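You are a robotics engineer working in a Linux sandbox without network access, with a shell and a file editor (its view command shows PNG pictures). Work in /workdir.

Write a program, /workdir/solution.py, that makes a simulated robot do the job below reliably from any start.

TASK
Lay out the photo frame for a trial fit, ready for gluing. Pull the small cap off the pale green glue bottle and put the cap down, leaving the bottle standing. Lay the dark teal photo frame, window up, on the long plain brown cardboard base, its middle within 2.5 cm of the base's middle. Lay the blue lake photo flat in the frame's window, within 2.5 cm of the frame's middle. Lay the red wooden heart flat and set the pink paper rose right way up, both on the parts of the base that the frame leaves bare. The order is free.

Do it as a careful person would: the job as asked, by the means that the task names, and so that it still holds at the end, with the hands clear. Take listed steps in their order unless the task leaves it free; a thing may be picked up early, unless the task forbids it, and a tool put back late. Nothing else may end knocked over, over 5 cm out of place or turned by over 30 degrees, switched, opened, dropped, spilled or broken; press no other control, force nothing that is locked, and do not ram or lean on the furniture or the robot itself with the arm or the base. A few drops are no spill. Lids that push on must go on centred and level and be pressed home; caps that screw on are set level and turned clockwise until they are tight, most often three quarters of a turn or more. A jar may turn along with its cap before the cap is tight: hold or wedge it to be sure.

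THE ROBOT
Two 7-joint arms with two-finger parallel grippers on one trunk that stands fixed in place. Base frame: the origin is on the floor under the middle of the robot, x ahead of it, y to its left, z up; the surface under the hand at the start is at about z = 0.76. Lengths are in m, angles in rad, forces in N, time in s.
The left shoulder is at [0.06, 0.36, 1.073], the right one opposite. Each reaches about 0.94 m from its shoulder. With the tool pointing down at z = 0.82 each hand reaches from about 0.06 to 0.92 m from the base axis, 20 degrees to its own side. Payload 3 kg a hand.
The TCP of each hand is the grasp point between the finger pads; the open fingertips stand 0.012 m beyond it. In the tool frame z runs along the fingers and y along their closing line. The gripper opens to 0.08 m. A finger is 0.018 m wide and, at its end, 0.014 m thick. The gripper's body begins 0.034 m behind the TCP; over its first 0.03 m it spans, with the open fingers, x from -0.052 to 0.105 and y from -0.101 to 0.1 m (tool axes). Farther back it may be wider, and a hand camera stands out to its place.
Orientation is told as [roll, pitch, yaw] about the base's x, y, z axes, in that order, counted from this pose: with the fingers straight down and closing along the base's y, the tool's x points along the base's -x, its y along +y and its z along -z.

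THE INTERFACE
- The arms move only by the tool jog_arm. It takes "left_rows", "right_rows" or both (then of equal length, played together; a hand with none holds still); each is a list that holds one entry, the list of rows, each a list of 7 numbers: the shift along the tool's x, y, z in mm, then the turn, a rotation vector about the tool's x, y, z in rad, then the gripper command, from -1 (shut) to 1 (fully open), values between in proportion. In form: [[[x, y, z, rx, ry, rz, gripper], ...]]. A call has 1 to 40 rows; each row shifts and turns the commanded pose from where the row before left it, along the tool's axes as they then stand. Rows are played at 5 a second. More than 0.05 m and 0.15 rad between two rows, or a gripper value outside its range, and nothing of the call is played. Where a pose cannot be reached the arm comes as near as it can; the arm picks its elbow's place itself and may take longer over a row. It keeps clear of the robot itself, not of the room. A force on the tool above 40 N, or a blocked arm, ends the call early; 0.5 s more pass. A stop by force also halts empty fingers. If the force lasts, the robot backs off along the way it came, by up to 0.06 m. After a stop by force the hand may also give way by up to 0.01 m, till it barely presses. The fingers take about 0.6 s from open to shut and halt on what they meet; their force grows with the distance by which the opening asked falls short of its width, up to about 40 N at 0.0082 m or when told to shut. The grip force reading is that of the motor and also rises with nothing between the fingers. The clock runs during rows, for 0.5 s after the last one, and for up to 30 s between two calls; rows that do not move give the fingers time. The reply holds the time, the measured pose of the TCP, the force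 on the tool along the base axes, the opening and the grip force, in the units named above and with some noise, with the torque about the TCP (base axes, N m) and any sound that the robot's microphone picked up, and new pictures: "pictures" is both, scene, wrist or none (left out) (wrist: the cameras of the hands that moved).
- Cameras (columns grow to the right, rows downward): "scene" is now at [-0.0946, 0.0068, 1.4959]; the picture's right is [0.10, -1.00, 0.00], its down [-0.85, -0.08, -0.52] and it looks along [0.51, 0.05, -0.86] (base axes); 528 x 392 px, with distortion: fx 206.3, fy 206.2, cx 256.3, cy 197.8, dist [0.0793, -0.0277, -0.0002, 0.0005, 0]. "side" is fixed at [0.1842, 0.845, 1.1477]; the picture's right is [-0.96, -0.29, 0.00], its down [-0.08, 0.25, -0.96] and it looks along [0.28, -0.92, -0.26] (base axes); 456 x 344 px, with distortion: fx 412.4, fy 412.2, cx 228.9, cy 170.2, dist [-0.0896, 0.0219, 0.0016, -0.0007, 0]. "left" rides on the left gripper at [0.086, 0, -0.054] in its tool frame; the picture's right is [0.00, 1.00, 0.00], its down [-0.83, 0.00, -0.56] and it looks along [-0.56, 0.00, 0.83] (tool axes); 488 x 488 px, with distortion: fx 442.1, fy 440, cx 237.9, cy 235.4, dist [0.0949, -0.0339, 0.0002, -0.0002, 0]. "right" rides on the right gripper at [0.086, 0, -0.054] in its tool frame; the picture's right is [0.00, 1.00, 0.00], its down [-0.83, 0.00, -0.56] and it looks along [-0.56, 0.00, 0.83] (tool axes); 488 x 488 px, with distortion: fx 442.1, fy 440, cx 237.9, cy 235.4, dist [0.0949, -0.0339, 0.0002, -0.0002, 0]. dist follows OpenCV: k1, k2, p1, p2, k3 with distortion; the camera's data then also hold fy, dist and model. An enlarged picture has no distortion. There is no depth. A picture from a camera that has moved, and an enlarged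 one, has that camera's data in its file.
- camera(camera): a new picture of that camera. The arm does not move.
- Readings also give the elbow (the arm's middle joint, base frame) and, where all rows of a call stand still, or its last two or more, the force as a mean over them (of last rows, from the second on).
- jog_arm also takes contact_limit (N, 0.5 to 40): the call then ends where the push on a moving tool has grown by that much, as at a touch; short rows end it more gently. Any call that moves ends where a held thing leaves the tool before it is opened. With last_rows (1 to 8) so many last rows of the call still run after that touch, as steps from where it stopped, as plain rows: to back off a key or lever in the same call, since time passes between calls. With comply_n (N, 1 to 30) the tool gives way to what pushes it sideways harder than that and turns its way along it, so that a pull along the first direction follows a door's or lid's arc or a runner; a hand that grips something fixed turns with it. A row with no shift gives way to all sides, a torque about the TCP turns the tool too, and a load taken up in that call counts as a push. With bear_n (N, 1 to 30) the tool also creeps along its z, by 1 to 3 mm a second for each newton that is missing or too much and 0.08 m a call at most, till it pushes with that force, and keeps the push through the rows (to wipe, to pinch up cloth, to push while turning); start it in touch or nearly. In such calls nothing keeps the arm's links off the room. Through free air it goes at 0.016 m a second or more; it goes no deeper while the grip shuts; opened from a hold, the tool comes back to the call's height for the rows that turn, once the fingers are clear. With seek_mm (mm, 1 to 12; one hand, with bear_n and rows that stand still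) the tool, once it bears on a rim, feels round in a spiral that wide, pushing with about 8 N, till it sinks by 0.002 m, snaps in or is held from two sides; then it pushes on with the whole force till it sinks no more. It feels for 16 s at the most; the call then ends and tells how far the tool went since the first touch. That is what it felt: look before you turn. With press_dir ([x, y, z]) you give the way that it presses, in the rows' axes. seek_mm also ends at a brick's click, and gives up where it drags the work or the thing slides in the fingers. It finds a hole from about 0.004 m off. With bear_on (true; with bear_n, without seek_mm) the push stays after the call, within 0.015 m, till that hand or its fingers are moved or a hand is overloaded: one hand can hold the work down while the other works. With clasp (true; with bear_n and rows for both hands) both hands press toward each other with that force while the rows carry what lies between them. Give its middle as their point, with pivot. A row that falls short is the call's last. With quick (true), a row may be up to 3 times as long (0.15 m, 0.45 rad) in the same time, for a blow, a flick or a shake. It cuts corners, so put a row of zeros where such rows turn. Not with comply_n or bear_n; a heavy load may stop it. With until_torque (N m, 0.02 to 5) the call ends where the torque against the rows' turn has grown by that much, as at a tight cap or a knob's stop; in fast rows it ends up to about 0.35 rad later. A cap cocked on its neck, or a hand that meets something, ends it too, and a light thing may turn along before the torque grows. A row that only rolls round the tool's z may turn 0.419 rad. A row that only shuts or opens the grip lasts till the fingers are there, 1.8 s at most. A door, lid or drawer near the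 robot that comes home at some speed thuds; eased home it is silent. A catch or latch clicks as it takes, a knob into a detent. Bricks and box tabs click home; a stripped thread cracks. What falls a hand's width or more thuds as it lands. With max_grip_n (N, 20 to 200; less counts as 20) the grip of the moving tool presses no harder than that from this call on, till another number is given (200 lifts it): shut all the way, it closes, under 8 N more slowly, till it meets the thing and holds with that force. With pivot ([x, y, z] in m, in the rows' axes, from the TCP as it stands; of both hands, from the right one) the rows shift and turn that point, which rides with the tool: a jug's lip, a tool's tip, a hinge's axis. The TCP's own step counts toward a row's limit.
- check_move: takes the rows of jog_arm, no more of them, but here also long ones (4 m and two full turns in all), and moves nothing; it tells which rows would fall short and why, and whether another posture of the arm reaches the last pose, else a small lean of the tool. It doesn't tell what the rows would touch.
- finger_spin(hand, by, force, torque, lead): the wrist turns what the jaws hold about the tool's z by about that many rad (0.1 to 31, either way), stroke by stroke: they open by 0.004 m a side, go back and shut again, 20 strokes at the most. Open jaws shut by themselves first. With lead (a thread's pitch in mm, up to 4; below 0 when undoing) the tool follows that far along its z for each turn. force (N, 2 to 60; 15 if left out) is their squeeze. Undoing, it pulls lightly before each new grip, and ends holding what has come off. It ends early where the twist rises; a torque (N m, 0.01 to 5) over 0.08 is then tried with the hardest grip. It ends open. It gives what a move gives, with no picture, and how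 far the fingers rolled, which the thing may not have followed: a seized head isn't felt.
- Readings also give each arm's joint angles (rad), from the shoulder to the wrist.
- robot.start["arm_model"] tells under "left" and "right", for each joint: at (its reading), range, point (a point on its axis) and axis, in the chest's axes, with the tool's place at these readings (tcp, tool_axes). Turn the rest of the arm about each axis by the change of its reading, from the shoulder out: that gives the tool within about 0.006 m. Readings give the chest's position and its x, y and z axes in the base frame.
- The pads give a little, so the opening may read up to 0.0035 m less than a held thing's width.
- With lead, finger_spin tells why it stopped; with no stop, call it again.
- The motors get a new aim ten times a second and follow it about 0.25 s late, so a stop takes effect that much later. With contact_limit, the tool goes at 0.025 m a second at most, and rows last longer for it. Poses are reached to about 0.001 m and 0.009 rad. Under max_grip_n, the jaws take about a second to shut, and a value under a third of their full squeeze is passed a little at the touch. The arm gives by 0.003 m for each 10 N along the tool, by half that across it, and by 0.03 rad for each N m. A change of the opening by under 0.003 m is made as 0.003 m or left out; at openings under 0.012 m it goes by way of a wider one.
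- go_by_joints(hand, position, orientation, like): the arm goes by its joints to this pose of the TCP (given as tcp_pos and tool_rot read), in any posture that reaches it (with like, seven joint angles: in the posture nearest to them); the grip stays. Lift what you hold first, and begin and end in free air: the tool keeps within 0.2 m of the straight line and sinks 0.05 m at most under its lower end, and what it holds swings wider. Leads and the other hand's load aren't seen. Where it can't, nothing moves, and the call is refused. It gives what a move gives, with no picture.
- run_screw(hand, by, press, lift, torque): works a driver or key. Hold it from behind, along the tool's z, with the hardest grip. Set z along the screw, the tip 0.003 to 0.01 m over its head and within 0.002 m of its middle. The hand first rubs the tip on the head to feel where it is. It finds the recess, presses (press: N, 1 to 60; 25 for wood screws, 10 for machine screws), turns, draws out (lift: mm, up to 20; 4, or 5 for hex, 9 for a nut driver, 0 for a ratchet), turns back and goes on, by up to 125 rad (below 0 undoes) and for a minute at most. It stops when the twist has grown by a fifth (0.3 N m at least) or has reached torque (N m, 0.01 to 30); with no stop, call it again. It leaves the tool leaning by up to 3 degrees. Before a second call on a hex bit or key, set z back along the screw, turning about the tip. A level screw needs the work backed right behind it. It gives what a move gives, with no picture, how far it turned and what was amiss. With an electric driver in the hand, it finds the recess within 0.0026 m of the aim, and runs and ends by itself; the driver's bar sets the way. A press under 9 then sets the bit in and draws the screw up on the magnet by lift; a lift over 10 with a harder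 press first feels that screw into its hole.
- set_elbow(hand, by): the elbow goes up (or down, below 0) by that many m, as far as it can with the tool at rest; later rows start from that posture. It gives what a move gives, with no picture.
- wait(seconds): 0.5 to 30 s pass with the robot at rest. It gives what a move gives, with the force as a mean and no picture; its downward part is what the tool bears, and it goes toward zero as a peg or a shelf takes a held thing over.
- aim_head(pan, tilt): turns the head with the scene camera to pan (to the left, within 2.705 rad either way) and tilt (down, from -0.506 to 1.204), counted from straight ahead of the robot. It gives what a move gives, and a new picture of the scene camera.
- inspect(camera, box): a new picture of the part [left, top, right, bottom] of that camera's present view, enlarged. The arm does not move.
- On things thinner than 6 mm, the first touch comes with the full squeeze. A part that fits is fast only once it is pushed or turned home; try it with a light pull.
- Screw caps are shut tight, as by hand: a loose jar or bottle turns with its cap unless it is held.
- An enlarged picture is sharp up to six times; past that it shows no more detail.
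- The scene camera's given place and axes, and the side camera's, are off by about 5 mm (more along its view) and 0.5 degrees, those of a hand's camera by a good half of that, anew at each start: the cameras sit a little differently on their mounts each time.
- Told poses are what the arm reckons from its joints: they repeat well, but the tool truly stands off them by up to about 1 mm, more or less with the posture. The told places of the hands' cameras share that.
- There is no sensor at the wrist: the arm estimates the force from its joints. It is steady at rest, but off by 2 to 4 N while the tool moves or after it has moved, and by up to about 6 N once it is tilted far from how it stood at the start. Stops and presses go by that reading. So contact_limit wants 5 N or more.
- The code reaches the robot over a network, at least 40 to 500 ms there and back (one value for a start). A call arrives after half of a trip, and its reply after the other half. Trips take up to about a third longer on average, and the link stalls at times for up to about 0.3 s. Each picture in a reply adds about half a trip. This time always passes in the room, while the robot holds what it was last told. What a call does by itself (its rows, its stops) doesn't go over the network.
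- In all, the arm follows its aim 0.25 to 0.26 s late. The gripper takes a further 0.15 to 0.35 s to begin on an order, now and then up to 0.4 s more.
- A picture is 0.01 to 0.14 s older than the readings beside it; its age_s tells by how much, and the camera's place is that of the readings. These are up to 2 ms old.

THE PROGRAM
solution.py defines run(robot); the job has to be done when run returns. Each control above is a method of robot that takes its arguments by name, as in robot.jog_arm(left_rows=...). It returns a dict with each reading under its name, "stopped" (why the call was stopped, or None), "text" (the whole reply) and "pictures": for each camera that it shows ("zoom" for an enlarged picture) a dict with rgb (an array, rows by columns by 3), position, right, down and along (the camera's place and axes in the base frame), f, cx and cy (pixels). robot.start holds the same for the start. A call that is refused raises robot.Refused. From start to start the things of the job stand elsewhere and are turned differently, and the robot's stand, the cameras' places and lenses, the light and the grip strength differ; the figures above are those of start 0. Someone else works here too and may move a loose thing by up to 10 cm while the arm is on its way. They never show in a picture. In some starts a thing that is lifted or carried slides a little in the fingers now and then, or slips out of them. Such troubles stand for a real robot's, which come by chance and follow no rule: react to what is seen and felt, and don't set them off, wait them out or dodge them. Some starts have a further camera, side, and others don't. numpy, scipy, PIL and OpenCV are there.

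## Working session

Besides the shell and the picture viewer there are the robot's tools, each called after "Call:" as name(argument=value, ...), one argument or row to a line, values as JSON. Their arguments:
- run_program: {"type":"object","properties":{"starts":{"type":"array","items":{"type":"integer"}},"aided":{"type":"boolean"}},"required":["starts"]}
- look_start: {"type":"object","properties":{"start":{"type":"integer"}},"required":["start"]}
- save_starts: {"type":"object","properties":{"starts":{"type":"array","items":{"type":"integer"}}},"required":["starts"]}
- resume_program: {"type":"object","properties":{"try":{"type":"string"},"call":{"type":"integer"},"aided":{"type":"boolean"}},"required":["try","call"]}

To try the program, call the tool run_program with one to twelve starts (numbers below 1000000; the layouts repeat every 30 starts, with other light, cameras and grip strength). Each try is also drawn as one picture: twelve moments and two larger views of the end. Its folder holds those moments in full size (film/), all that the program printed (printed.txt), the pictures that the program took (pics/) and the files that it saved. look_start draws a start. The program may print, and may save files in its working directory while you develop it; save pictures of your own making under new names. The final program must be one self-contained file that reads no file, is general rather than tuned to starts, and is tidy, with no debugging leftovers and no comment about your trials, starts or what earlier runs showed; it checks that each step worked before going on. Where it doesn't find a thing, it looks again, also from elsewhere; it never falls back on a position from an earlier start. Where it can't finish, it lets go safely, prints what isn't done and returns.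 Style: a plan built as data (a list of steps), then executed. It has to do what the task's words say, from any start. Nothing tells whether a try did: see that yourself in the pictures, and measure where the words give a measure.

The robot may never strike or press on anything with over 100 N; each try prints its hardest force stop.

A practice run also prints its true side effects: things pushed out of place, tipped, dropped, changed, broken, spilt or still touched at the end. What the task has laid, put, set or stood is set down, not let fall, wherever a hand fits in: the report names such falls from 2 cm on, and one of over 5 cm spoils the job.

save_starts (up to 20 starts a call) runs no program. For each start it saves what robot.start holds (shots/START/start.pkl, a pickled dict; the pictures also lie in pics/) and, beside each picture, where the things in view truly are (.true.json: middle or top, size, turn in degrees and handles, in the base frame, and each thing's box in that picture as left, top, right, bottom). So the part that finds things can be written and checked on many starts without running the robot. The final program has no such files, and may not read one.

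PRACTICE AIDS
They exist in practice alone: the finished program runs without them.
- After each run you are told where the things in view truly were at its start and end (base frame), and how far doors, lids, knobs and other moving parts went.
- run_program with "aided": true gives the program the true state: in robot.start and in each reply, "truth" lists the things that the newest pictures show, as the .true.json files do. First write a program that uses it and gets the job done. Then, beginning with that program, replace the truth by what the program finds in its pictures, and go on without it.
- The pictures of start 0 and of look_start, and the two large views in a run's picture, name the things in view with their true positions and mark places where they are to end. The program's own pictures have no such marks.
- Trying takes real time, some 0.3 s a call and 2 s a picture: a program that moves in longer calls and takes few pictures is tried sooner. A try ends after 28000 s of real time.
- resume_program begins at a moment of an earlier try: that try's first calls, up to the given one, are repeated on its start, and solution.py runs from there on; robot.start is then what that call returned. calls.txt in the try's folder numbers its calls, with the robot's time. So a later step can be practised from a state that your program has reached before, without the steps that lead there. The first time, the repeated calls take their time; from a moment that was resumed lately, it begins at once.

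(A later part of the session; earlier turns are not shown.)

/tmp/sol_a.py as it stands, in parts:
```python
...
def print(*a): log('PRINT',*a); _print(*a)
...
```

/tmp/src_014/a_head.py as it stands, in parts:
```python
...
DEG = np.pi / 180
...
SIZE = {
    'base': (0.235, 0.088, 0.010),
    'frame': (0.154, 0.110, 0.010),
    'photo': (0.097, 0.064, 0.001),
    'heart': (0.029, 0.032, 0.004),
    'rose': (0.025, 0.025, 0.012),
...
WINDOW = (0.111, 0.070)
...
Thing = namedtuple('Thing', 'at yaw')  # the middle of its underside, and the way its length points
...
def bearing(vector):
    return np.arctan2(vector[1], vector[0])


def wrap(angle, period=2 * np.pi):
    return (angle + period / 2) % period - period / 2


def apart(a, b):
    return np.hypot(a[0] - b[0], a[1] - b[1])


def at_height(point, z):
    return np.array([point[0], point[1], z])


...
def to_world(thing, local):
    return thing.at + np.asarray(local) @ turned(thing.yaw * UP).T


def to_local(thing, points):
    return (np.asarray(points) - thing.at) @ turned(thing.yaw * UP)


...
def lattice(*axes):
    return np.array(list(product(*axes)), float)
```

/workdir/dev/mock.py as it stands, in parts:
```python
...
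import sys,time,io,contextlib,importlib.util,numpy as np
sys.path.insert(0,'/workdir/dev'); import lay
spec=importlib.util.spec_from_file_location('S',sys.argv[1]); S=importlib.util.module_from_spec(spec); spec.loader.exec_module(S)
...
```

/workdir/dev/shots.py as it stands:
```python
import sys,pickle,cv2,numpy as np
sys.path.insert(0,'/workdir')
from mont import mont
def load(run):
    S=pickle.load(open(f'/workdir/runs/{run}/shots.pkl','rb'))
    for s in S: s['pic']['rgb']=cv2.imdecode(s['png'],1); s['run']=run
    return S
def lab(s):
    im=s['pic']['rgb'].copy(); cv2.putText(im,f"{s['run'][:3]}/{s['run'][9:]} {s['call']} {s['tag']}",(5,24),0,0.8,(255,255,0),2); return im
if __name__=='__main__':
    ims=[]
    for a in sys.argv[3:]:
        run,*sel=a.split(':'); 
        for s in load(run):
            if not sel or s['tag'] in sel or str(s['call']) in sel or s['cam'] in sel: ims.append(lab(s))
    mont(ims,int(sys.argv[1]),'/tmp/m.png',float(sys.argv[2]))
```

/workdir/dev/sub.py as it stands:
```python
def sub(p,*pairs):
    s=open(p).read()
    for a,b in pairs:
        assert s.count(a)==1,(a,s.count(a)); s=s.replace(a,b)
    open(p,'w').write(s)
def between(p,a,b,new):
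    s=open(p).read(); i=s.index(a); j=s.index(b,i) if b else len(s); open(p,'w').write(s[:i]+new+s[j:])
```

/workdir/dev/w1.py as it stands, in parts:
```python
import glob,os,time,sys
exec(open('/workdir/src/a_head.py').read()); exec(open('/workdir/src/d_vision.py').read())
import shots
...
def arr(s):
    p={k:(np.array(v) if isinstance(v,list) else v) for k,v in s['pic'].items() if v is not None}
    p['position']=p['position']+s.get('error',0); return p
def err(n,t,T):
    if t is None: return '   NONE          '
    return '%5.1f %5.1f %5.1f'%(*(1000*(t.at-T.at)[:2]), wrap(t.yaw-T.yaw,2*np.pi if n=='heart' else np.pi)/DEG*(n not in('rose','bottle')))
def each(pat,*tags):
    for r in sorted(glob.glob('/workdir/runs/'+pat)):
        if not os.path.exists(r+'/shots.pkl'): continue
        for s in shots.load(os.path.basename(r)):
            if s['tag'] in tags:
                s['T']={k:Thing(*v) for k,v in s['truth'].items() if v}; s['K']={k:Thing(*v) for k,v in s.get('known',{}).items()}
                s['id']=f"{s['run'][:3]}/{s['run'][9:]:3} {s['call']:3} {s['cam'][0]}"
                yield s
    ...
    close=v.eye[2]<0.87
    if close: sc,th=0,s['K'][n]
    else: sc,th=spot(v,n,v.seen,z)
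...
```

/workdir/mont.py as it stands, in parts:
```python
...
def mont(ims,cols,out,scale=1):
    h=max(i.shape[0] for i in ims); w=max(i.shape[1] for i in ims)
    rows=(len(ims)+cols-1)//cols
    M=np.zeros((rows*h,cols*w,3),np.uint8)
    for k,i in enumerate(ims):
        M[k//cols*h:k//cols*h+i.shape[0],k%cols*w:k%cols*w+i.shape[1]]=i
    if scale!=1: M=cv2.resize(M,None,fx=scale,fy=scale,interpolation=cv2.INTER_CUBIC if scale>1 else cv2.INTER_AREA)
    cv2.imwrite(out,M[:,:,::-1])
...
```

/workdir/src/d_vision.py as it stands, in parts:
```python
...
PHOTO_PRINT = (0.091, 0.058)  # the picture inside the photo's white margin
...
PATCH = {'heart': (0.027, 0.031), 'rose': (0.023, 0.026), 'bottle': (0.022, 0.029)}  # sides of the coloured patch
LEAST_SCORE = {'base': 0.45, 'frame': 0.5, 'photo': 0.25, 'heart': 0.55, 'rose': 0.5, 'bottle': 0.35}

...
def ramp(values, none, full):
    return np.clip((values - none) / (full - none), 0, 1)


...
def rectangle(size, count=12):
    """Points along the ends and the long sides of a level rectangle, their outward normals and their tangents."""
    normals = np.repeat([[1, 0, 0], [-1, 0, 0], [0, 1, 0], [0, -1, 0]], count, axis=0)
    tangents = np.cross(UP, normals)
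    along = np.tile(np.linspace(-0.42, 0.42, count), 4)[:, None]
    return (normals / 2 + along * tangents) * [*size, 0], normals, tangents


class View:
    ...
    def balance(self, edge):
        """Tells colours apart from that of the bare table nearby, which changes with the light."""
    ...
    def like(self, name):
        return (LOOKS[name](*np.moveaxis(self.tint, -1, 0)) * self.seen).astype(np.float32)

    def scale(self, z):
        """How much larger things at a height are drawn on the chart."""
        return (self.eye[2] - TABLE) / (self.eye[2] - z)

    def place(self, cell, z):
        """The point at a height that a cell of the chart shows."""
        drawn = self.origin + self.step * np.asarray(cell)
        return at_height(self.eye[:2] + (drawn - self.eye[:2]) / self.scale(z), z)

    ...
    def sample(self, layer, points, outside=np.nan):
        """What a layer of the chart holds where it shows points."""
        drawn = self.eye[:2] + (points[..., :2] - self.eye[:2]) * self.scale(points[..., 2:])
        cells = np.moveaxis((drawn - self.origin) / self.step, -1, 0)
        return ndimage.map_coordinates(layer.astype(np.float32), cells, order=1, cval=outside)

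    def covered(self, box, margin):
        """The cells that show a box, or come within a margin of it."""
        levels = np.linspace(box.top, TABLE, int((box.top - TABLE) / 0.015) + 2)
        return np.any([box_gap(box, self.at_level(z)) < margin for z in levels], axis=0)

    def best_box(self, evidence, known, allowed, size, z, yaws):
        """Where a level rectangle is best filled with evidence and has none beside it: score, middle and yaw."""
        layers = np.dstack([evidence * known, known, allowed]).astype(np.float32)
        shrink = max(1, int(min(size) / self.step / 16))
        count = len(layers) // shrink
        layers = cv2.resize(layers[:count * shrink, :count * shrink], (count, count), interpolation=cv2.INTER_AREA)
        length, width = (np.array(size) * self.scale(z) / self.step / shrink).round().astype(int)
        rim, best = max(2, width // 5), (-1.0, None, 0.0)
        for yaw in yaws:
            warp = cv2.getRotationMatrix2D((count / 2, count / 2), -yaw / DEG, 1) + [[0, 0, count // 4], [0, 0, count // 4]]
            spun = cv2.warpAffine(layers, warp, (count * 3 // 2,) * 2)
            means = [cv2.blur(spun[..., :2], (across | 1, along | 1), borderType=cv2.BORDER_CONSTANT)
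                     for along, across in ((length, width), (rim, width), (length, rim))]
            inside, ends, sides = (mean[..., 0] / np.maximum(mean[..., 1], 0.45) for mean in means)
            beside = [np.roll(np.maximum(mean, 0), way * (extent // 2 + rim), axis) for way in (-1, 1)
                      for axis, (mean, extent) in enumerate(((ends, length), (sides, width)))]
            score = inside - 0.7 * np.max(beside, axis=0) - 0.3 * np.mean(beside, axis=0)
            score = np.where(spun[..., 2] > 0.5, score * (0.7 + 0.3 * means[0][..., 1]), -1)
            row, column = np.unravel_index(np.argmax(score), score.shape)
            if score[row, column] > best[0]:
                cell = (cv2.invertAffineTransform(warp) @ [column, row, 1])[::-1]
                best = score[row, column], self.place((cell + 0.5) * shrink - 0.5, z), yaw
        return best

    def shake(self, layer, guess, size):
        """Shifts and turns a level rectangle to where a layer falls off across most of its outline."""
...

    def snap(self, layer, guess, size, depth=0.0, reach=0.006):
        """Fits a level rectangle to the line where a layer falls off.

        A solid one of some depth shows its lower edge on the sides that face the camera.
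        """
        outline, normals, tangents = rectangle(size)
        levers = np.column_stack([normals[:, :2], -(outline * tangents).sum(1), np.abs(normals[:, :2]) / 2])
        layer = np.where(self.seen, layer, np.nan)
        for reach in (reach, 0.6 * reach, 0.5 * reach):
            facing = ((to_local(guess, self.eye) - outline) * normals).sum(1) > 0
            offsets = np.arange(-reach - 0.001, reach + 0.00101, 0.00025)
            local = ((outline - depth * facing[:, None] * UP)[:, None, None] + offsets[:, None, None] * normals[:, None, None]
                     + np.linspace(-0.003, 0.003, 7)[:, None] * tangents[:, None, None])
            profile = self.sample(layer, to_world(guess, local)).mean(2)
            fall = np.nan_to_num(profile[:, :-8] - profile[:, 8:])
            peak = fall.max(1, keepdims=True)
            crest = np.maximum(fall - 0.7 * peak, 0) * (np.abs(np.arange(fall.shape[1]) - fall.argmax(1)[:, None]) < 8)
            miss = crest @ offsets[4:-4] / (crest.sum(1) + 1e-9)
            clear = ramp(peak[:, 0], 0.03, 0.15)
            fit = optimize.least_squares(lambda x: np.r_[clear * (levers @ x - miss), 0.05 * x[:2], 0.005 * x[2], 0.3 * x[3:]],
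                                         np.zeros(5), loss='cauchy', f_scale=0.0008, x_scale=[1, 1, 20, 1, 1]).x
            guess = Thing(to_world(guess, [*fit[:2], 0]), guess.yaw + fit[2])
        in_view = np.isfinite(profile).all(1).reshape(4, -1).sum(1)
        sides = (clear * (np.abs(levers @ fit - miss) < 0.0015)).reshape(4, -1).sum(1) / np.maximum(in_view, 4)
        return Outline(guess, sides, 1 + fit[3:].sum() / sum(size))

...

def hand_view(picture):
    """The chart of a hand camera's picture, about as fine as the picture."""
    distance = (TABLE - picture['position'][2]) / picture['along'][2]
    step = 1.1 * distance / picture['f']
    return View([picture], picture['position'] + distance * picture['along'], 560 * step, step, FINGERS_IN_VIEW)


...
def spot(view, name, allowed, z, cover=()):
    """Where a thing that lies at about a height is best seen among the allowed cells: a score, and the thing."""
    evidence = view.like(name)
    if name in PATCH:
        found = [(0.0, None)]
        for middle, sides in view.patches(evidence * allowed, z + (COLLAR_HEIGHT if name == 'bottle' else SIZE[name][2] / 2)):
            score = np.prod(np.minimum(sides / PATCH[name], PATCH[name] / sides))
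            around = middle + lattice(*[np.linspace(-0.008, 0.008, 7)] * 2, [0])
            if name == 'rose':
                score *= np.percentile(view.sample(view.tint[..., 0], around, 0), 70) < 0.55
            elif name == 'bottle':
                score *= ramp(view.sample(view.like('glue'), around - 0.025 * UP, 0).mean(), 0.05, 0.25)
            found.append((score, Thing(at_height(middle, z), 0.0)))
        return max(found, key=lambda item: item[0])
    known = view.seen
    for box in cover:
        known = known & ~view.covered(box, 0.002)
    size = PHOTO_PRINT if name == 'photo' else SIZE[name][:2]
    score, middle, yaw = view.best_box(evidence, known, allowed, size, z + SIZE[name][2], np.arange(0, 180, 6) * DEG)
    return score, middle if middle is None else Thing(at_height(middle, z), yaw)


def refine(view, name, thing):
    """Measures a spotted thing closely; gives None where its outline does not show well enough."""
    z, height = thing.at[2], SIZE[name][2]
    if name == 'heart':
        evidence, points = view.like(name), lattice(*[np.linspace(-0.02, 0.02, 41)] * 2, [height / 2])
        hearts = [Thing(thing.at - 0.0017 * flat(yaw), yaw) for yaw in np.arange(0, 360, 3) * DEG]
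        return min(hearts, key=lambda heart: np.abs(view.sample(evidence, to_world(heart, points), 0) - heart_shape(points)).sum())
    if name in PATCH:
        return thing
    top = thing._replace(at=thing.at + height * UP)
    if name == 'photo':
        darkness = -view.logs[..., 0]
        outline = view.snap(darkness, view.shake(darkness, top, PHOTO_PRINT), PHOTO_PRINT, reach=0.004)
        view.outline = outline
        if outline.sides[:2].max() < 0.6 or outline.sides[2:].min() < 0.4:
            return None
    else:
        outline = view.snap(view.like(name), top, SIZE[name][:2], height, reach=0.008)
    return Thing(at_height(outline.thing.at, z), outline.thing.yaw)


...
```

```bash
cd /workdir && cat > /tmp/ed.py <<'EOF'
import sys; sys.path.insert(0,'/workdir/dev')
from sub import *
V='/workdir/src/d_vision.py'
between(V,'    def best_box(self','    def snap(self','''    def best_rectangle(self, layers, allowed, size, z, rate, fineness):
        """Tries a level rectangle at every yaw and allowed cell; gives the best score, and its middle and yaw.

        The layers are shrunk till it is about fineness cells wide and turned so that it lies along their columns.
        """
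        extent = np.array(size) * self.scale(z) / self.step
        count = int(len(allowed) * min(1, fineness / extent[1]))
        shrink = len(allowed) / count
        layers = cv2.resize(np.dstack([*layers, allowed]).astype(np.float32), (count, count), interpolation=cv2.INTER_AREA)
        best = -1.0, self.eye, 0.0
        for yaw in np.linspace(0, np.pi, int(1.8 * max(fineness, 17)), endpoint=False):
            warp = cv2.getRotationMatrix2D((count / 2, count / 2), -yaw / DEG, 1) + [[0, 0, count // 4], [0, 0, count // 4]]
            spun = cv2.warpAffine(layers, warp, (count * 3 // 2,) * 2)
            score = np.where(spun[..., -1] > 0.5, rate(spun[..., :-1], *(extent / shrink).round().astype(int)), -1)
            row, column = np.unravel_index(np.argmax(score), score.shape)
            if score[row, column] > best[0]:
                cell = (cv2.invertAffineTransform(warp) @ [column, row, 1])[::-1]
                best = score[row, column], self.place((cell + 0.5) * shrink - 0.5, z), yaw
        return best

''')
sub(V,('''def hand_view(picture):
''','''def box_mean(layers, length, width):
    return cv2.blur(layers, (width | 1, length | 1), borderType=cv2.BORDER_CONSTANT)


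def filled(layers, length, width):
    """Rates rectangles by the evidence in them and none beside them. Layers: evidence, and where it is known."""
    rim = max(2, width // 5)
    means = [box_mean(layers, *extent) for extent in ((length, width), (rim, width), (length, rim))]
    inside, ends, sides = (mean[..., 0] / np.maximum(mean[..., 1], 0.45) for mean in means)
    beside = [np.roll(np.maximum(mean, 0), way * (extent // 2 + rim), axis) for way in (-1, 1)
              for axis, (mean, extent) in enumerate(((ends, length), (sides, width)))]
    return (inside - 0.7 * np.max(beside, axis=0) - 0.3 * np.mean(beside, axis=0)) * (0.7 + 0.3 * means[0][..., 1])


def margined(layers, length, width):
    """Rates rectangles by how much of their outline is lighter outside than inside. Layers: lightness, and where it is known."""
    light, known = layers[..., 0], layers[..., 1] > 0.99
    total = 0
    for way, (axis, extent, strip) in product((-1, 1), ((0, length, (1, width)), (1, width, (length, 1)))):
        rise = ramp(np.roll(light, way, axis) - np.roll(light, -way, axis), 0.05, 0.35)
        total = total + np.roll(box_mean(rise * np.roll(known, 1, axis) * np.roll(known, -1, axis), *strip), way * (extent // 2), axis)
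    return total / 4


def hand_view(picture):
'''))
between(V,'''    known = view.seen
    for box in cover:''','def refine','''    known, top = view.seen, z + SIZE[name][2]
    for box in cover:
        known = known & ~view.covered(box, 0.002)
    size = PHOTO_PRINT if name == 'photo' else SIZE[name][:2]
    if name == 'photo' and view.step < 0.0015:
        score, middle, yaw = view.best_rectangle([view.logs[..., 0], known], allowed, size, top, margined, 38)
    else:
        score, middle, yaw = view.best_rectangle([evidence * known, known], allowed, size, top, filled, 18)
    return score, Thing(at_height(middle, z), yaw)


''')
sub(V,('''        darkness = -view.logs[..., 0]
        outline = view.snap(darkness, view.shake(darkness, top, PHOTO_PRINT), PHOTO_PRINT, reach=0.004)
''','''        outline = view.snap(-view.logs[..., 0], top, PHOTO_PRINT, reach=0.004)
'''))
EOF
python3 /tmp/ed.py; cd dev; sed -i "s/    if close: sc,th=0,s\['K'\]\[n\]/    if 0: pass/" w1.py; python3 w1.py
```

```text
014/12   54 r       0.96  -2.4  -0.3   1.1 ->  -1.8  -0.4   0.3 [1. 1. 1. 1.] 0.989 0.4
014/12   59 r close 0.32  62.3   9.6   3.8 ->  63.5   9.8   5.2 [0.   0.92 0.8  0.43] 0.998 0.2
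014/12   66 r       0.97  -1.3  -0.2   0.0 ->  -1.1  -0.3   0.3 [1. 1. 1. 1.] 0.980 0.3
014/12   81 r       0.76 -34.9  11.8 -88.5 -> -34.1  13.3 -89.7 [1.   1.   0.83 0.75] 1.028 0.4
014/2    69 r       0.95   1.6   1.3   1.1 ->   2.0   0.8   0.1 [1. 1. 1. 1.] 0.993 0.3
014/2    74 r close 0.33 -12.7 -17.0 -89.2 ->    NONE           [1. 0. 1. 0.] 1.000 0.1
014/2    81 r       0.98   1.8   0.5   0.3 ->   1.5   0.8   0.6 [1. 1. 1. 1.] 0.988 0.3
014/2    92 r       0.90   1.7  -0.5   0.8 ->   1.8  -0.1  -0.0 [1. 1. 1. 1.] 0.989 0.4
014/2    94 r       0.89   1.6   0.2   0.8 ->   1.8   0.8   0.0 [1. 1. 1. 1.] 0.991 0.3
014/2    96 r       0.73  -1.1   1.0   0.8 ->  -0.4   0.5  -0.1 [1.   0.84 1.   0.99] 0.993 0.4
014/2   105 r       0.80  -0.3  -0.5   0.8 ->   0.0  -0.0  -0.0 [1.   1.   0.97 1.  ] 0.993 0.3
014/2   107 r       0.88   0.8   0.3   0.8 ->  -0.0   0.1  -0.1 [1.   1.   0.97 1.  ] 0.994 0.4
014/2   117 r       0.93   1.8   0.6   0.8 ->   2.0   0.9  -0.1 [1. 1. 1. 1.] 0.992 0.4
014/2   121 r       0.80   0.9  -0.4   0.8 ->   0.0   0.2  -0.1 [1.   1.   0.96 1.  ] 0.994 0.4
014/2   131 r       0.84  33.2  -3.6  88.2 ->  33.3  -2.9  89.2 [1.   1.   0.71 0.83] 0.999 0.3
014/2   133 r       0.68  22.4  -4.6 -89.2 ->    NONE           [1.   1.   0.34 0.67] 0.971 0.3
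014/2   135 r       0.88   0.6   0.2   0.8 ->  -0.0  -0.0  -0.1 [1.   1.   0.98 1.  ] 0.993 0.3
014/2   140 r close 0.31  31.8  -3.5  88.8 ->    NONE           [1.75 0.   0.   1.  ] 1.000 0.1
014/2   144 r       0.77  -1.0   0.1  -1.2 ->  -0.5   0.0   0.1 [1.   1.   0.83 1.  ] 0.993 0.4
014/3    53 r       0.96  -2.1   0.1   1.1 ->  -1.8  -0.2   0.3 [1. 1. 1. 1.] 0.990 0.4
014/3    58 r close 0.33  61.9   9.8   3.5 ->    NONE           [0.   0.92 0.57 0.38] 0.999 0.1
014/3    65 r       0.97  -1.4  -0.7   0.6 ->  -2.1  -0.9   0.1 [1. 1. 1. 1.] 0.983 0.3
014/3    80 r       0.91   2.7   0.6   0.0 ->   2.7   1.2  -0.3 [1.   0.92 1.   1.  ] 1.014 0.4
014/3    82 r       0.86   1.8  -0.8   0.0 ->   2.5  -0.2  -0.3 [1.   0.83 1.   1.  ] 1.007 0.4
014/3    87 r close 0.50  -0.8   0.1   0.3 ->   1.2  -0.2  -0.3 [1. 0. 1. 1.] 1.002 0.1
014/3    91 r       0.91  -0.5  -0.6   0.0 ->   0.1  -0.7   0.2 [1. 1. 1. 1.] 0.986 0.4
014/3    93 r       0.84   0.9   0.0   0.0 ->   0.4  -0.5   0.1 [1. 1. 1. 1.] 0.989 0.3
014/3    98 r close 0.49  -1.0  -0.3  -0.3 ->   1.1  -0.6  -0.3 [1. 0. 1. 1.] 1.001 0.1
014/3   102 r       0.79   0.7  -1.5   0.9 ->   0.3  -0.7   0.2 [1.   1.   1.   0.98] 0.985 0.4
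014/5    59 r       0.96  -0.3   0.5  -1.8 ->  -0.3   0.5  -0.3 [1. 1. 1. 1.] 0.991 0.3
014/5    64 r close 0.32  63.4  12.0   3.5 ->    NONE           [0.   0.92 0.44 0.38] 1.002 0.1
014/5    71 r       0.88  -0.3   1.2  -0.6 ->   0.4   1.3  -0.1 [1. 1. 1. 1.] 0.984 0.3
014/5    83 r       0.89   0.5  -0.2  -1.9 ->   0.3   0.1  -0.4 [1.   1.   0.98 1.  ] 0.984 0.4
014/6    92 r       0.94   0.2  -0.6   1.1 ->   0.1  -0.9   0.0 [1. 1. 1. 1.] 0.984 0.4
014/6    97 r close 0.31  63.7   8.4   4.1 ->    NONE           [0.   0.92 0.5  0.38] 0.995 0.2
014/6   104 r       0.89  -0.5   1.2   0.0 ->   0.4   0.4  -0.0 [1. 1. 1. 1.] 0.977 0.3
014/6   115 r       0.78   0.1  -0.1  -0.6 ->   0.1  -0.3  -0.2 [0.99 1.   1.   0.93] 0.987 0.5
014/6   117 r       0.83   2.3  -0.2  -0.6 ->   2.8   0.5  -0.3 [1.   1.   1.   0.92] 0.985 0.4
014/6   119 r       0.91   2.1  -0.1  -0.6 ->   3.2   0.2  -0.2 [1.   1.   1.   0.93] 0.987 0.4
014/6   124 r close 0.48   2.1   0.7  -0.6 ->   3.3   0.7  -0.7 [1. 0. 1. 1.] 0.998 0.1
014/6   128 r       0.87   3.2  -0.5  -0.3 ->   3.1  -0.1  -0.4 [1. 1. 1. 1.] 0.984 0.5
014/8    53 r       0.95  -0.0   0.5   1.1 ->   0.2   1.0   0.3 [1. 1. 1. 1.] 0.986 0.3
014/8    58 r close 0.32  63.0  10.8   6.1 ->    NONE           [0.   0.92 0.44 0.38] 1.000 0.1
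014/8    65 r       0.97   0.7   0.7  -0.3 ->   0.5   0.9  -0.1 [1. 1. 1. 1.] 0.979 0.3
014/8    76 r       0.78   0.7   1.5   1.1 ->   0.3   2.2   0.5 [0.75 1.   1.   1.  ] 0.985 0.4
```

```bash
cd /workdir/dev && cat > /tmp/t.py <<'EOF'
import sys; sys.path.insert(0,'/workdir/dev')
from w1 import *
ims=[]
for s in each('014*','photo','frame'):
    if (s['run'][9:],s['call']) not in (('12',81),('2',131),('2',92),('6',115),('2',105)): continue
    v=hand_view(arr(s)).balance(s['edge'])
    g=lambda a:np.dstack([np.uint8(np.clip(a,0,1)*255)]*3)
    ims+=[np.uint8(np.clip(np.exp(v.logs),0,255)),g(v.like('photo')),g(v.like('frame')),g(v.tint[...,1]+0.3),g(v.tint[...,0]+1)]
    for nm,loc in (('frame',[0,0.045,0.01]),('frame',[0.066,0,0.01])): print(s['id'],nm,np.array([v.sample(v.tint[...,k],to_world(s['T']['frame'],np.array([loc])))[0] for k in range(3)]))
    for x in (-0.04,-0.03,-0.015,0,0.015,0.03,0.04): print('    photo',x,np.array([np.mean(v.sample(v.tint[...,k],to_world(s['T']['photo'],lattice([x],np.linspace(-.02,.02,9),[0])))) for k in range(3)]))
mont(ims,5,'/tmp/m.png',0.5)
EOF
python3 /tmp/t.py
```

```text
014/12   81 r frame [-0.4   0.14 -1.36]
014/12   81 r frame [-0.37  0.12 -1.13]
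    photo -0.04 [-0.28  0.21 -0.78]
    photo -0.03 [-0.17  0.13 -0.77]
    photo -0.015 [-0.23  0.05 -1.09]
    photo 0 [-0.18  0.03 -0.84]
    photo 0.015 [-0.05  0.07 -0.17]
    photo 0.03 [-0.34  0.31 -0.28]
    photo 0.04 [-0.55  0.45 -0.46]
014/2    92 r frame [-0.34  0.11 -1.18]
014/2    92 r frame [-0.38  0.11 -1.16]
    photo -0.04 [-0.31  0.21 -0.66]
    photo -0.03 [-0.17  0.13 -0.64]
    photo -0.015 [-0.27  0.04 -1.07]
    photo 0 [-0.19  0.04 -0.77]
    photo 0.015 [-0.03  0.06 -0.08]
    photo 0.03 [-0.38  0.32 -0.25]
    photo 0.04 [-0.6   0.47 -0.39]
014/2   105 r frame [-0.32  0.09 -1.2 ]
014/2   105 r frame [-0.37  0.11 -0.98]
    photo -0.04 [-0.37  0.25 -0.76]
    photo -0.03 [-0.13  0.1  -0.49]
    photo -0.015 [-0.08  0.03 -0.43]
    photo 0 [-0.07  0.01 -0.43]
    photo 0.015 [-0.02  0.05 -0.12]
    photo 0.03 [-0.21  0.19 -0.21]
    photo 0.04 [-0.33  0.3  -0.36]
014/2   131 r frame [-0.37  0.08 -1.19]
014/2   131 r frame [-0.38  0.13 -1.19]
    photo -0.04 [-0.32  0.22 -0.74]
    photo -0.03 [-0.19  0.15 -0.75]
    photo -0.015 [-0.27  0.06 -1.06]
    photo 0 [-0.19  0.04 -0.83]
    photo 0.015 [-0.02  0.03 -0.03]
    photo 0.03 [-0.35  0.29 -0.38]
    photo 0.04 [-0.57  0.43 -0.56]
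014/6   115 r frame [-0.33  0.07 -1.16]
014/6   115 r frame [-0.34  0.11 -1.19]
    photo -0.04 [-0.08  0.08 -0.19]
    photo -0.03 [-0.03  0.03 -0.04]
    photo -0.015 [-0.06  0.02 -0.47]
    photo 0 [-0.06  0.01 -0.33]
    photo 0.015 [-0.01  0.03  0.05]
    photo 0.03 [-0.31  0.26 -0.18]
    photo 0.04 [-0.52  0.41 -0.36]
```

View /tmp/m.png

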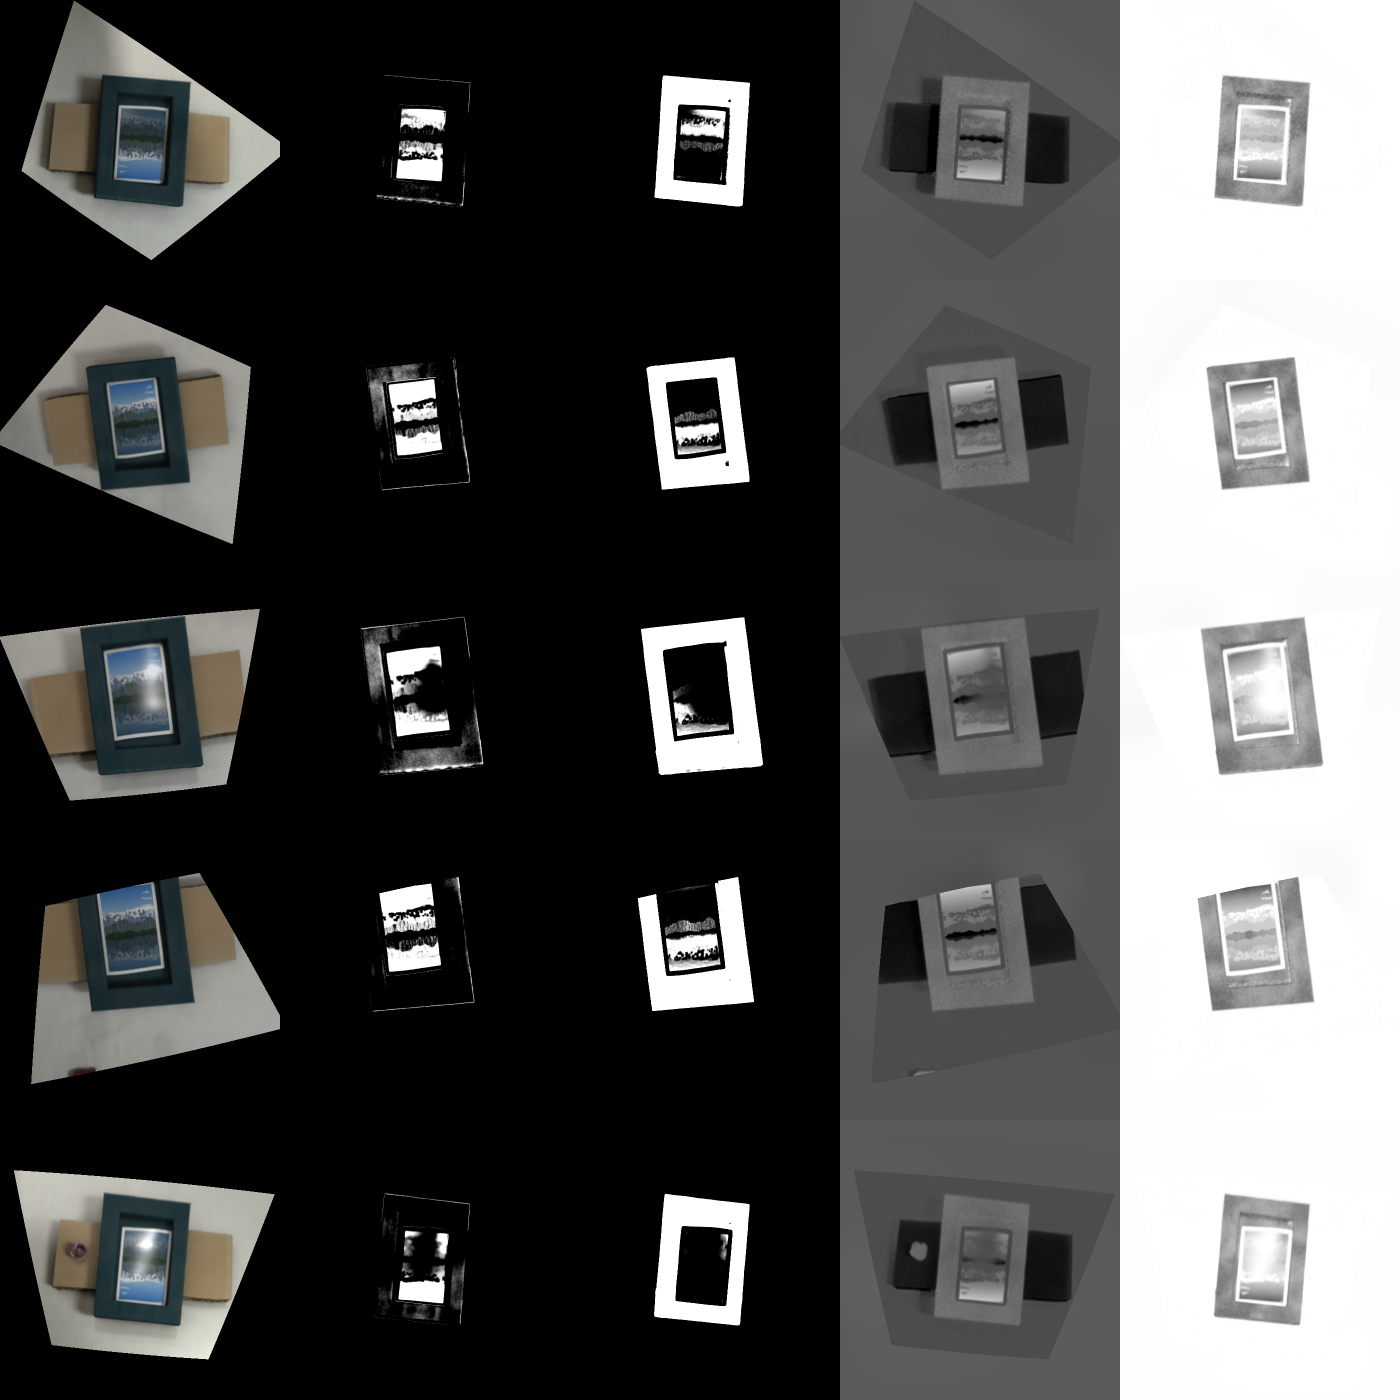

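```bash
cd /workdir && cat > /tmp/ed.py <<'EOF'
import sys; sys.path.insert(0,'/workdir/dev')
from sub import *
V='/workdir/src/d_vision.py'
between(V,'def margined','def hand_view','''def margined(layers, length, width):
    """Rates rectangles by the evidence in them and a light margin round them. Layers: as for filled, and lightness."""
    known, light, margin = layers[..., 1] > 0.99, layers[..., 2], 0
    for way, (axis, extent, strip) in product((-1, 1), ((0, length, (1, width)), (1, width, (length, 1)))):
        rise = ramp(np.roll(light, way, axis) - np.roll(light, -way, axis), 0.05, 0.3)
        rise *= np.roll(known, 1, axis) & np.roll(known, -1, axis)
        margin += np.roll(box_mean(rise, *strip), way * (extent // 2), axis) / 4
    return margin * (0.4 + 0.6 * box_mean(layers[..., 0], length, width))


''')
between(V,'''    known, top = view.seen''','def refine','''    known = view.seen
    for box in cover:
        known = known & ~view.covered(box, 0.002)
    size = PHOTO_PRINT if name == 'photo' else SIZE[name][:2]
    rate, fineness = (margined, 38) if name == 'photo' and view.step < 0.0015 else (filled, 18)
    layers = [evidence * known, known, view.logs[..., 0]]
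    score, middle, yaw = view.best_rectangle(layers, allowed, size, z + SIZE[name][2], rate, fineness)
    return score, Thing(at_height(middle, z), yaw)


''')
sub(V,('top, PHOTO_PRINT, reach=0.004)','top, PHOTO_PRINT)'),
('''    means = [box_mean(layers, *extent)''','''    means = [box_mean(layers[..., :2], *extent)'''))
EOF
python3 /tmp/ed.py; cd dev; sed -i "s/    if 0: pass/    if close: sc,th=0,s['K'][n]/" w1.py; python3 w1.py
cat > /tmp/t.py <<'EOF'
import sys; sys.path.insert(0,'/workdir/dev')
from w1 import *
print('--- no photo in view: false scores')
o=[]
for s in each('01[124]*','frame','base','heart','rose','bottle','edge'):
    v=hand_view(arr(s)).balance(s.get('edge',s['T']['photo'].at[0]-0.38 if s['call']<40 else 0.3)); T=s['T']['photo']
    sc,th=spot(v,'photo',v.seen,T.at[2])
    if apart(th.at,T.at)>0.012:
        r=refine(v,'photo',th); o.append((round(float(sc),2),s['id'],s['tag'],bool(r),v.outline.sides))
for x in sorted(o,key=lambda x:-x[0])[:12]: print(*x)
print(len(o))
EOF
python3 /tmp/t.py
```

```text
014/12   54 r       0.72  -2.4  -0.3   1.1 ->  -1.8  -0.4   0.3 [1. 1. 1. 1.] 0.989 0.4
014/12   59 r close 0.00  -1.8  -0.4   0.3 ->  -2.3  -0.9   0.0 [1.   0.   0.75 0.75] 0.998 0.1
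014/12   66 r       0.70  -1.3  -0.2   0.0 ->  -1.1  -0.3   0.3 [1. 1. 1. 1.] 0.980 0.4
014/12   81 r       0.49  -0.3  -0.5   1.5 ->  -1.0   0.1   0.3 [1.   1.   1.   0.83] 0.987 0.5
014/2    69 r       0.78   1.6   1.3   1.1 ->   2.0   0.8   0.1 [1. 1. 1. 1.] 0.993 0.4
014/2    74 r close 0.00   2.0   0.0  -0.2 ->   1.5   0.8  -0.3 [0. 1. 1. 1.] 0.998 0.1
014/2    81 r       0.78   1.8   0.5   0.3 ->   1.5   0.8   0.6 [1. 1. 1. 1.] 0.988 0.4
014/2    92 r       0.72   1.7  -0.5   0.8 ->   1.8  -0.1  -0.0 [1. 1. 1. 1.] 0.989 0.5
014/2    94 r       0.72   1.6   0.2   0.8 ->   1.8   0.8   0.0 [1. 1. 1. 1.] 0.991 0.4
014/2    96 r       0.50  -1.1   1.0   0.8 ->  -0.4   0.5  -0.1 [1.   0.84 1.   0.99] 0.993 0.5
014/2   105 r       0.58  -0.3  -0.5   0.8 ->   0.0  -0.0  -0.0 [1.   1.   0.97 1.  ] 0.993 0.4
014/2   107 r       0.64   0.8   0.3   0.8 ->  -0.0   0.1  -0.1 [1.   1.   0.97 1.  ] 0.994 0.4
014/2   117 r       0.75   1.8   0.6   0.8 ->   2.0   0.9  -0.1 [1. 1. 1. 1.] 0.992 0.4
014/2   121 r       0.58   0.9  -0.4   0.8 ->   0.0   0.2  -0.1 [1.   1.   0.96 1.  ] 0.994 0.4
014/2   131 r       0.45  13.8  -4.3 -89.2 ->  16.9  -4.9  89.9 [1.   1.   0.52 0.68] 0.963 0.4
014/2   133 r       0.37  22.4  -4.6 -89.2 ->    NONE           [1.   1.   0.34 0.67] 0.970 0.4
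014/2   135 r       0.65   0.6   0.2   0.8 ->  -0.0  -0.0  -0.1 [1.   1.   0.98 1.  ] 0.993 0.4
014/2   140 r close 0.00  -0.3  -1.0   0.6 ->   0.6  -0.6  -0.3 [1.   0.   0.75 0.75] 0.996 0.1
014/2   144 r       0.57  -1.0   0.1  -1.2 ->  -0.8   3.1   0.0 [1. 1. 1. 1.] 1.033 0.5
014/3    53 r       0.80  -2.1   0.1   1.1 ->  -1.8  -0.2   0.3 [1. 1. 1. 1.] 0.990 0.4
014/3    58 r close 0.00  -2.5   0.0   0.0 ->  -2.8  -0.2  -0.3 [1.   0.   1.   0.75] 1.000 0.1
014/3    65 r       0.73  -1.4  -0.7   0.6 ->  -2.1  -0.9   0.1 [1. 1. 1. 1.] 0.983 0.4
014/3    80 r       0.73   2.7   0.6   0.0 ->   2.7   1.2  -0.4 [1.   0.92 1.   0.92] 1.014 0.5
014/3    82 r       0.66   1.8  -0.8   0.0 ->   2.5  -0.2  -0.3 [1.   0.83 1.   1.  ] 1.007 0.4
014/3    87 r close 0.00   2.5   1.6  -0.0 ->   1.2  -0.2  -0.3 [0. 1. 1. 1.] 1.002 0.1
014/3    91 r       0.73  -0.5  -0.6   0.0 ->   0.1  -0.7   0.2 [1. 1. 1. 1.] 0.986 0.4
014/3    93 r       0.67   0.9   0.0   0.0 ->   0.4  -0.5   0.1 [1. 1. 1. 1.] 0.989 0.4
014/3    98 r close 0.00  -0.4  -1.2  -0.2 ->   1.1  -0.6  -0.3 [0. 1. 1. 1.] 1.001 0.1
014/3   102 r       0.64   0.7  -1.5   0.9 ->   0.3  -0.7   0.2 [1.   1.   1.   0.92] 0.985 0.4
014/5    59 r       0.76  -0.1   0.5   0.8 ->  -0.3   0.5  -0.3 [1. 1. 1. 1.] 0.991 0.4
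014/5    64 r close 0.00  -1.1   0.0  -0.3 ->  -1.2   1.7  -0.6 [1. 0. 1. 1.] 1.002 0.1
014/5    71 r       0.57  -0.3   1.2  -0.6 ->   0.4   1.3  -0.1 [1. 1. 1. 1.] 0.984 0.4
014/5    83 r       0.70   0.5  -0.2  -1.9 ->   0.3   0.1  -0.4 [1.   1.   0.98 1.  ] 0.984 0.5
014/6    92 r       0.77   0.2  -0.6   1.1 ->   0.1  -0.9   0.0 [1. 1. 1. 1.] 0.984 0.4
014/6    97 r close 0.00  -0.4  -1.1   0.3 ->  -0.5  -1.8  -0.1 [1.   0.   0.75 0.75] 0.996 0.1
014/6   104 r       0.63  -0.5   1.2   0.0 ->   0.4   0.4  -0.0 [1. 1. 1. 1.] 0.977 0.4
014/6   115 r       0.52   0.1  -0.1  -0.6 ->   0.1  -0.3  -0.2 [0.99 1.   1.   0.93] 0.987 0.5
014/6   117 r       0.68   2.3  -0.2  -0.6 ->   2.8   0.5  -0.3 [1.   1.   1.   0.92] 0.984 0.4
014/6   119 r       0.74   2.1  -0.1  -0.6 ->   3.2   0.2  -0.2 [1.   1.   1.   0.92] 0.987 0.3
014/6   124 r close 0.00   2.7   0.2  -0.2 ->   3.3   0.7  -0.7 [0. 1. 1. 1.] 0.998 0.1
014/6   128 r       0.72   3.2  -0.5  -0.3 ->   3.1  -0.1  -0.4 [1. 1. 1. 1.] 0.984 0.5
014/8    53 r       0.73  -0.0   0.5   1.1 ->   0.2   1.0   0.3 [1. 1. 1. 1.] 0.986 0.4
014/8    58 r close 0.00   0.2   0.2   0.1 ->  -1.1  -0.2  -0.2 [1. 0. 1. 1.] 1.000 0.1
014/8    65 r       0.67   0.7   0.7  -0.3 ->   0.5   0.9  -0.1 [1. 1. 1. 1.] 0.978 0.4
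014/8    76 r       0.61   0.7   1.5   1.1 ->   0.4   2.3   0.5 [0.75 1.   1.   1.  ] 0.986 0.6
--- no photo in view: false scores
0.48 012/19  110 r base True [1.   1.   0.76 0.52]
0.48 012/4    98 r base True [1.   1.   0.55 0.73]
0.39 012/19   71 r frame False [1.   1.   0.83 0.02]
0.38 014/5    43 r frame False [0.61 1.   1.   0.04]
0.36 012/19   10 r frame False [1.   1.   0.83 0.01]
0.33 012/1    60 r frame False [1.   1.   0.83 0.01]
0.32 012/4     8 r frame False [0.75 1.   0.01 1.  ]
0.32 012/4    82 r frame False [0.66 1.   1.   0.06]
0.32 014/12   10 r frame False [1.   1.   0.05 0.83]
0.32 014/12   40 r frame False [0.01 1.   0.03 1.  ]
0.32 014/6    75 r frame False [1.   1.   0.01 0.83]
0.31 012/19    8 r frame False [1.   1.   0.07 0.83]
197
```

```bash
cd /workdir && cat > /tmp/ed.py <<'EOF'
import sys; sys.path.insert(0,'/workdir/dev')
from sub import *
V='/workdir/src/d_vision.py'
sub(V,('top, PHOTO_PRINT)','top, PHOTO_PRINT, reach=0.004)'),("outline.sides[2:].min() < 0.4","outline.sides[2:].min() < 0.65"),
("np.maximum(in_view, 4)","np.maximum(in_view, 3)"),("'photo': 0.25,","'photo': 0.35,"))
EOF
python3 /tmp/ed.py; cat > /tmp/t.py <<'EOF'
import sys; sys.path.insert(0,'/workdir/dev')
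from w1 import *
ims=[]
for s in each('014*','photo','frame'):
    T=s['T']
    if apart(T['photo'].at,T['frame'].at)>0.05: continue
    v=hand_view(arr(s)).balance(s['edge'])
    if v.eye[2]<0.87: continue
    sc,fr=spot(v,'frame',v.seen,0.77); fr=refine(v,'frame',fr); fr=fr._replace(yaw=s['K']['frame'].yaw+wrap(fr.yaw-s['K']['frame'].yaw,np.pi))
    sg=np.sign(np.cos(fr.yaw-T['frame'].yaw))
    rim=Thing(to_world(fr,[-0.001*sg,-0.001*sg,0.01]),fr.yaw)
    Tw=Thing(to_world(T['frame'],[-0.001,-0.001,0.01]),T['frame'].yaw)
    c=to_local(Tw,to_world(T['photo'],lattice([-0.5,0.5],[-0.5,0.5],[0])*SIZE['photo']))[:,:2]
    play=(np.array(WINDOW)/2-np.abs(c)).min(0)
    o=[]
    for d in np.arange(-1,4.1,1)*0.001:
        pts=rectangle(np.array(WINDOW)-2*d,60)[0]
        o.append(np.sort(v.sample(v.tint[...,2],to_world(rim,pts),-2))[-3])
    hd=wrap(bearing(np.array(s['pic']['along']))-fr.yaw,np.pi)/DEG
    print(s['id'],'%.2f'%sc,err('frame',fr,T['frame']),'hd %4.0f'%hd,'true play',1000*play,'z %.1f'%(1000*(T['photo'].at[2]-.77)),np.array(o))
    pts=lattice(np.arange(-.065,.065,.0003),np.arange(-.045,.045,.0003),[0]).reshape(434,-1,3)
    im=np.dstack([np.exp(v.sample(v.logs[...,k],to_world(rim,pts),0)) for k in range(3)]).clip(0,255).astype(np.uint8).copy()
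    cv2.rectangle(im,(int((.045-.035)/.0003),int((.065-.0555)/.0003)),(int(.08/.0003),int(.1205/.0003)),(255,0,0),1)
    cv2.putText(im,s['id'],(5,20),0,0.6,(255,255,0),1); ims.append(im)
mont(ims,8,'/tmp/m.png',0.7)
EOF
python3 /tmp/t.py
```

```text
014/12   81 r 0.65  -0.4  -0.6   1.0 hd  -30 true play [1.99 1.46] z 4.0 [-1.04 -1.06 -0.84  0.04  0.13  0.12]
014/2    92 r 0.65   0.5   0.1  -0.2 hd  -30 true play [0.49 0.78] z 4.0 [-0.85 -0.24  0.03  0.12  0.02  0.16]
014/2    94 r 0.64   0.8  -0.1  -0.1 hd   30 true play [0.49 0.78] z 4.0 [-0.67 -0.09  0.12  0.22  0.17  0.03]
014/2    96 r 0.61   0.7   0.2  -0.1 hd  -31 true play [0.49 0.78] z 4.0 [-1.02 -0.33  0.11  0.18  0.13  0.05]
014/2   105 r 0.62   1.2  -0.2  -0.1 hd   -1 true play [0.49 0.78] z 4.0 [-1.02 -1.09 -0.96 -0.05  0.17  0.16]
014/2   107 r 0.61   1.5   0.0  -0.1 hd   -1 true play [0.49 0.78] z 4.0 [-1.03 -1.08 -0.89  0.01  0.19  0.17]
014/2   117 r 0.64   0.8   0.5   0.1 hd   -1 true play [0.49 0.78] z 4.0 [-0.44  0.02  0.18  0.23  0.2   0.21]
014/2   121 r 0.61   1.6   0.2   0.0 hd   -1 true play [0.49 0.78] z 4.0 [-1.01 -1.06 -0.99 -0.04  0.18  0.17]
014/2   131 r 0.61   0.6   0.5  -0.0 hd    5 true play [0.49 0.78] z 4.0 [-1.05 -1.13 -1.03 -0.12  0.04  0.06]
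014/2   133 r 0.54   0.5   0.1  -0.5 hd    5 true play [0.49 0.78] z 4.0 [-1.05 -1.11 -0.98 -0.2   0.06  0.07]
014/2   135 r 0.60   1.0  -0.1  -0.1 hd   -0 true play [0.49 0.78] z 4.0 [-1.02 -1.08 -1.   -0.05  0.17  0.16]
014/2   144 r 0.60   0.8  -0.0  -0.2 hd    0 true play [6.67 0.99] z 4.0 [-1.04 -1.08 -1.04 -0.19  0.05  0.1 ]
014/3    80 r 0.62  -1.3  -0.2   0.1 hd   30 true play [ 2.11 -0.95] z 4.0 [-0.01  0.09  0.14  0.14  0.07  0.04]
014/3    82 r 0.64  -1.6   0.0   0.3 hd    0 true play [ 2.11 -0.95] z 4.0 [-0.47  0.06  0.1   0.11  0.05  0.04]
014/3    91 r 0.62  -2.3  -0.8  -0.1 hd    1 true play [ 2.77 -0.6 ] z 4.0 [-0.99 -0.48  0.02  0.08  0.05  0.13]
014/3    93 r 0.63  -2.0  -0.5  -0.1 hd    0 true play [ 2.77 -0.6 ] z 4.0 [-1.01 -0.44  0.15  0.16  0.1   0.22]
014/3   102 r 0.63  -2.1  -0.6  -0.1 hd   -0 true play [2.53 1.98] z 4.0 [-1.04 -1.1  -1.18 -0.37  0.12  0.17]
014/5    83 r 0.64   0.7  -0.0  -0.8 hd   31 true play [2.2  2.27] z 4.0 [-1.05 -0.9  -0.21  0.06  0.08  0.06]
014/6   115 r 0.57   2.4  -1.1  -0.2 hd    0 true play [-0.19  1.07] z 4.0 [-1.01 -0.48 -0.    0.11  0.04 -0.2 ]
014/6   117 r 0.60   2.2  -0.6  -0.1 hd   30 true play [-0.19  1.07] z 4.0 [-0.93 -0.94 -1.06 -1.18 -0.45 -0.14]
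014/6   119 r 0.61   2.7  -0.4  -0.1 hd   -1 true play [-0.19  1.07] z 4.0 [-0.91 -0.94 -0.88 -0.16 -0.04 -0.09]
014/6   128 r 0.62   1.8   0.1  -0.1 hd    0 true play [5.43 2.7 ] z 4.0 [-1.04 -1.07 -1.17 -1.12 -0.46 -0.04]
014/8    76 r 0.63   1.5  -0.1   0.6 hd   30 true play [ 2.41 -2.02] z 4.0 [-0.67 -0.02  0.14  0.13  0.07  0.13]
```

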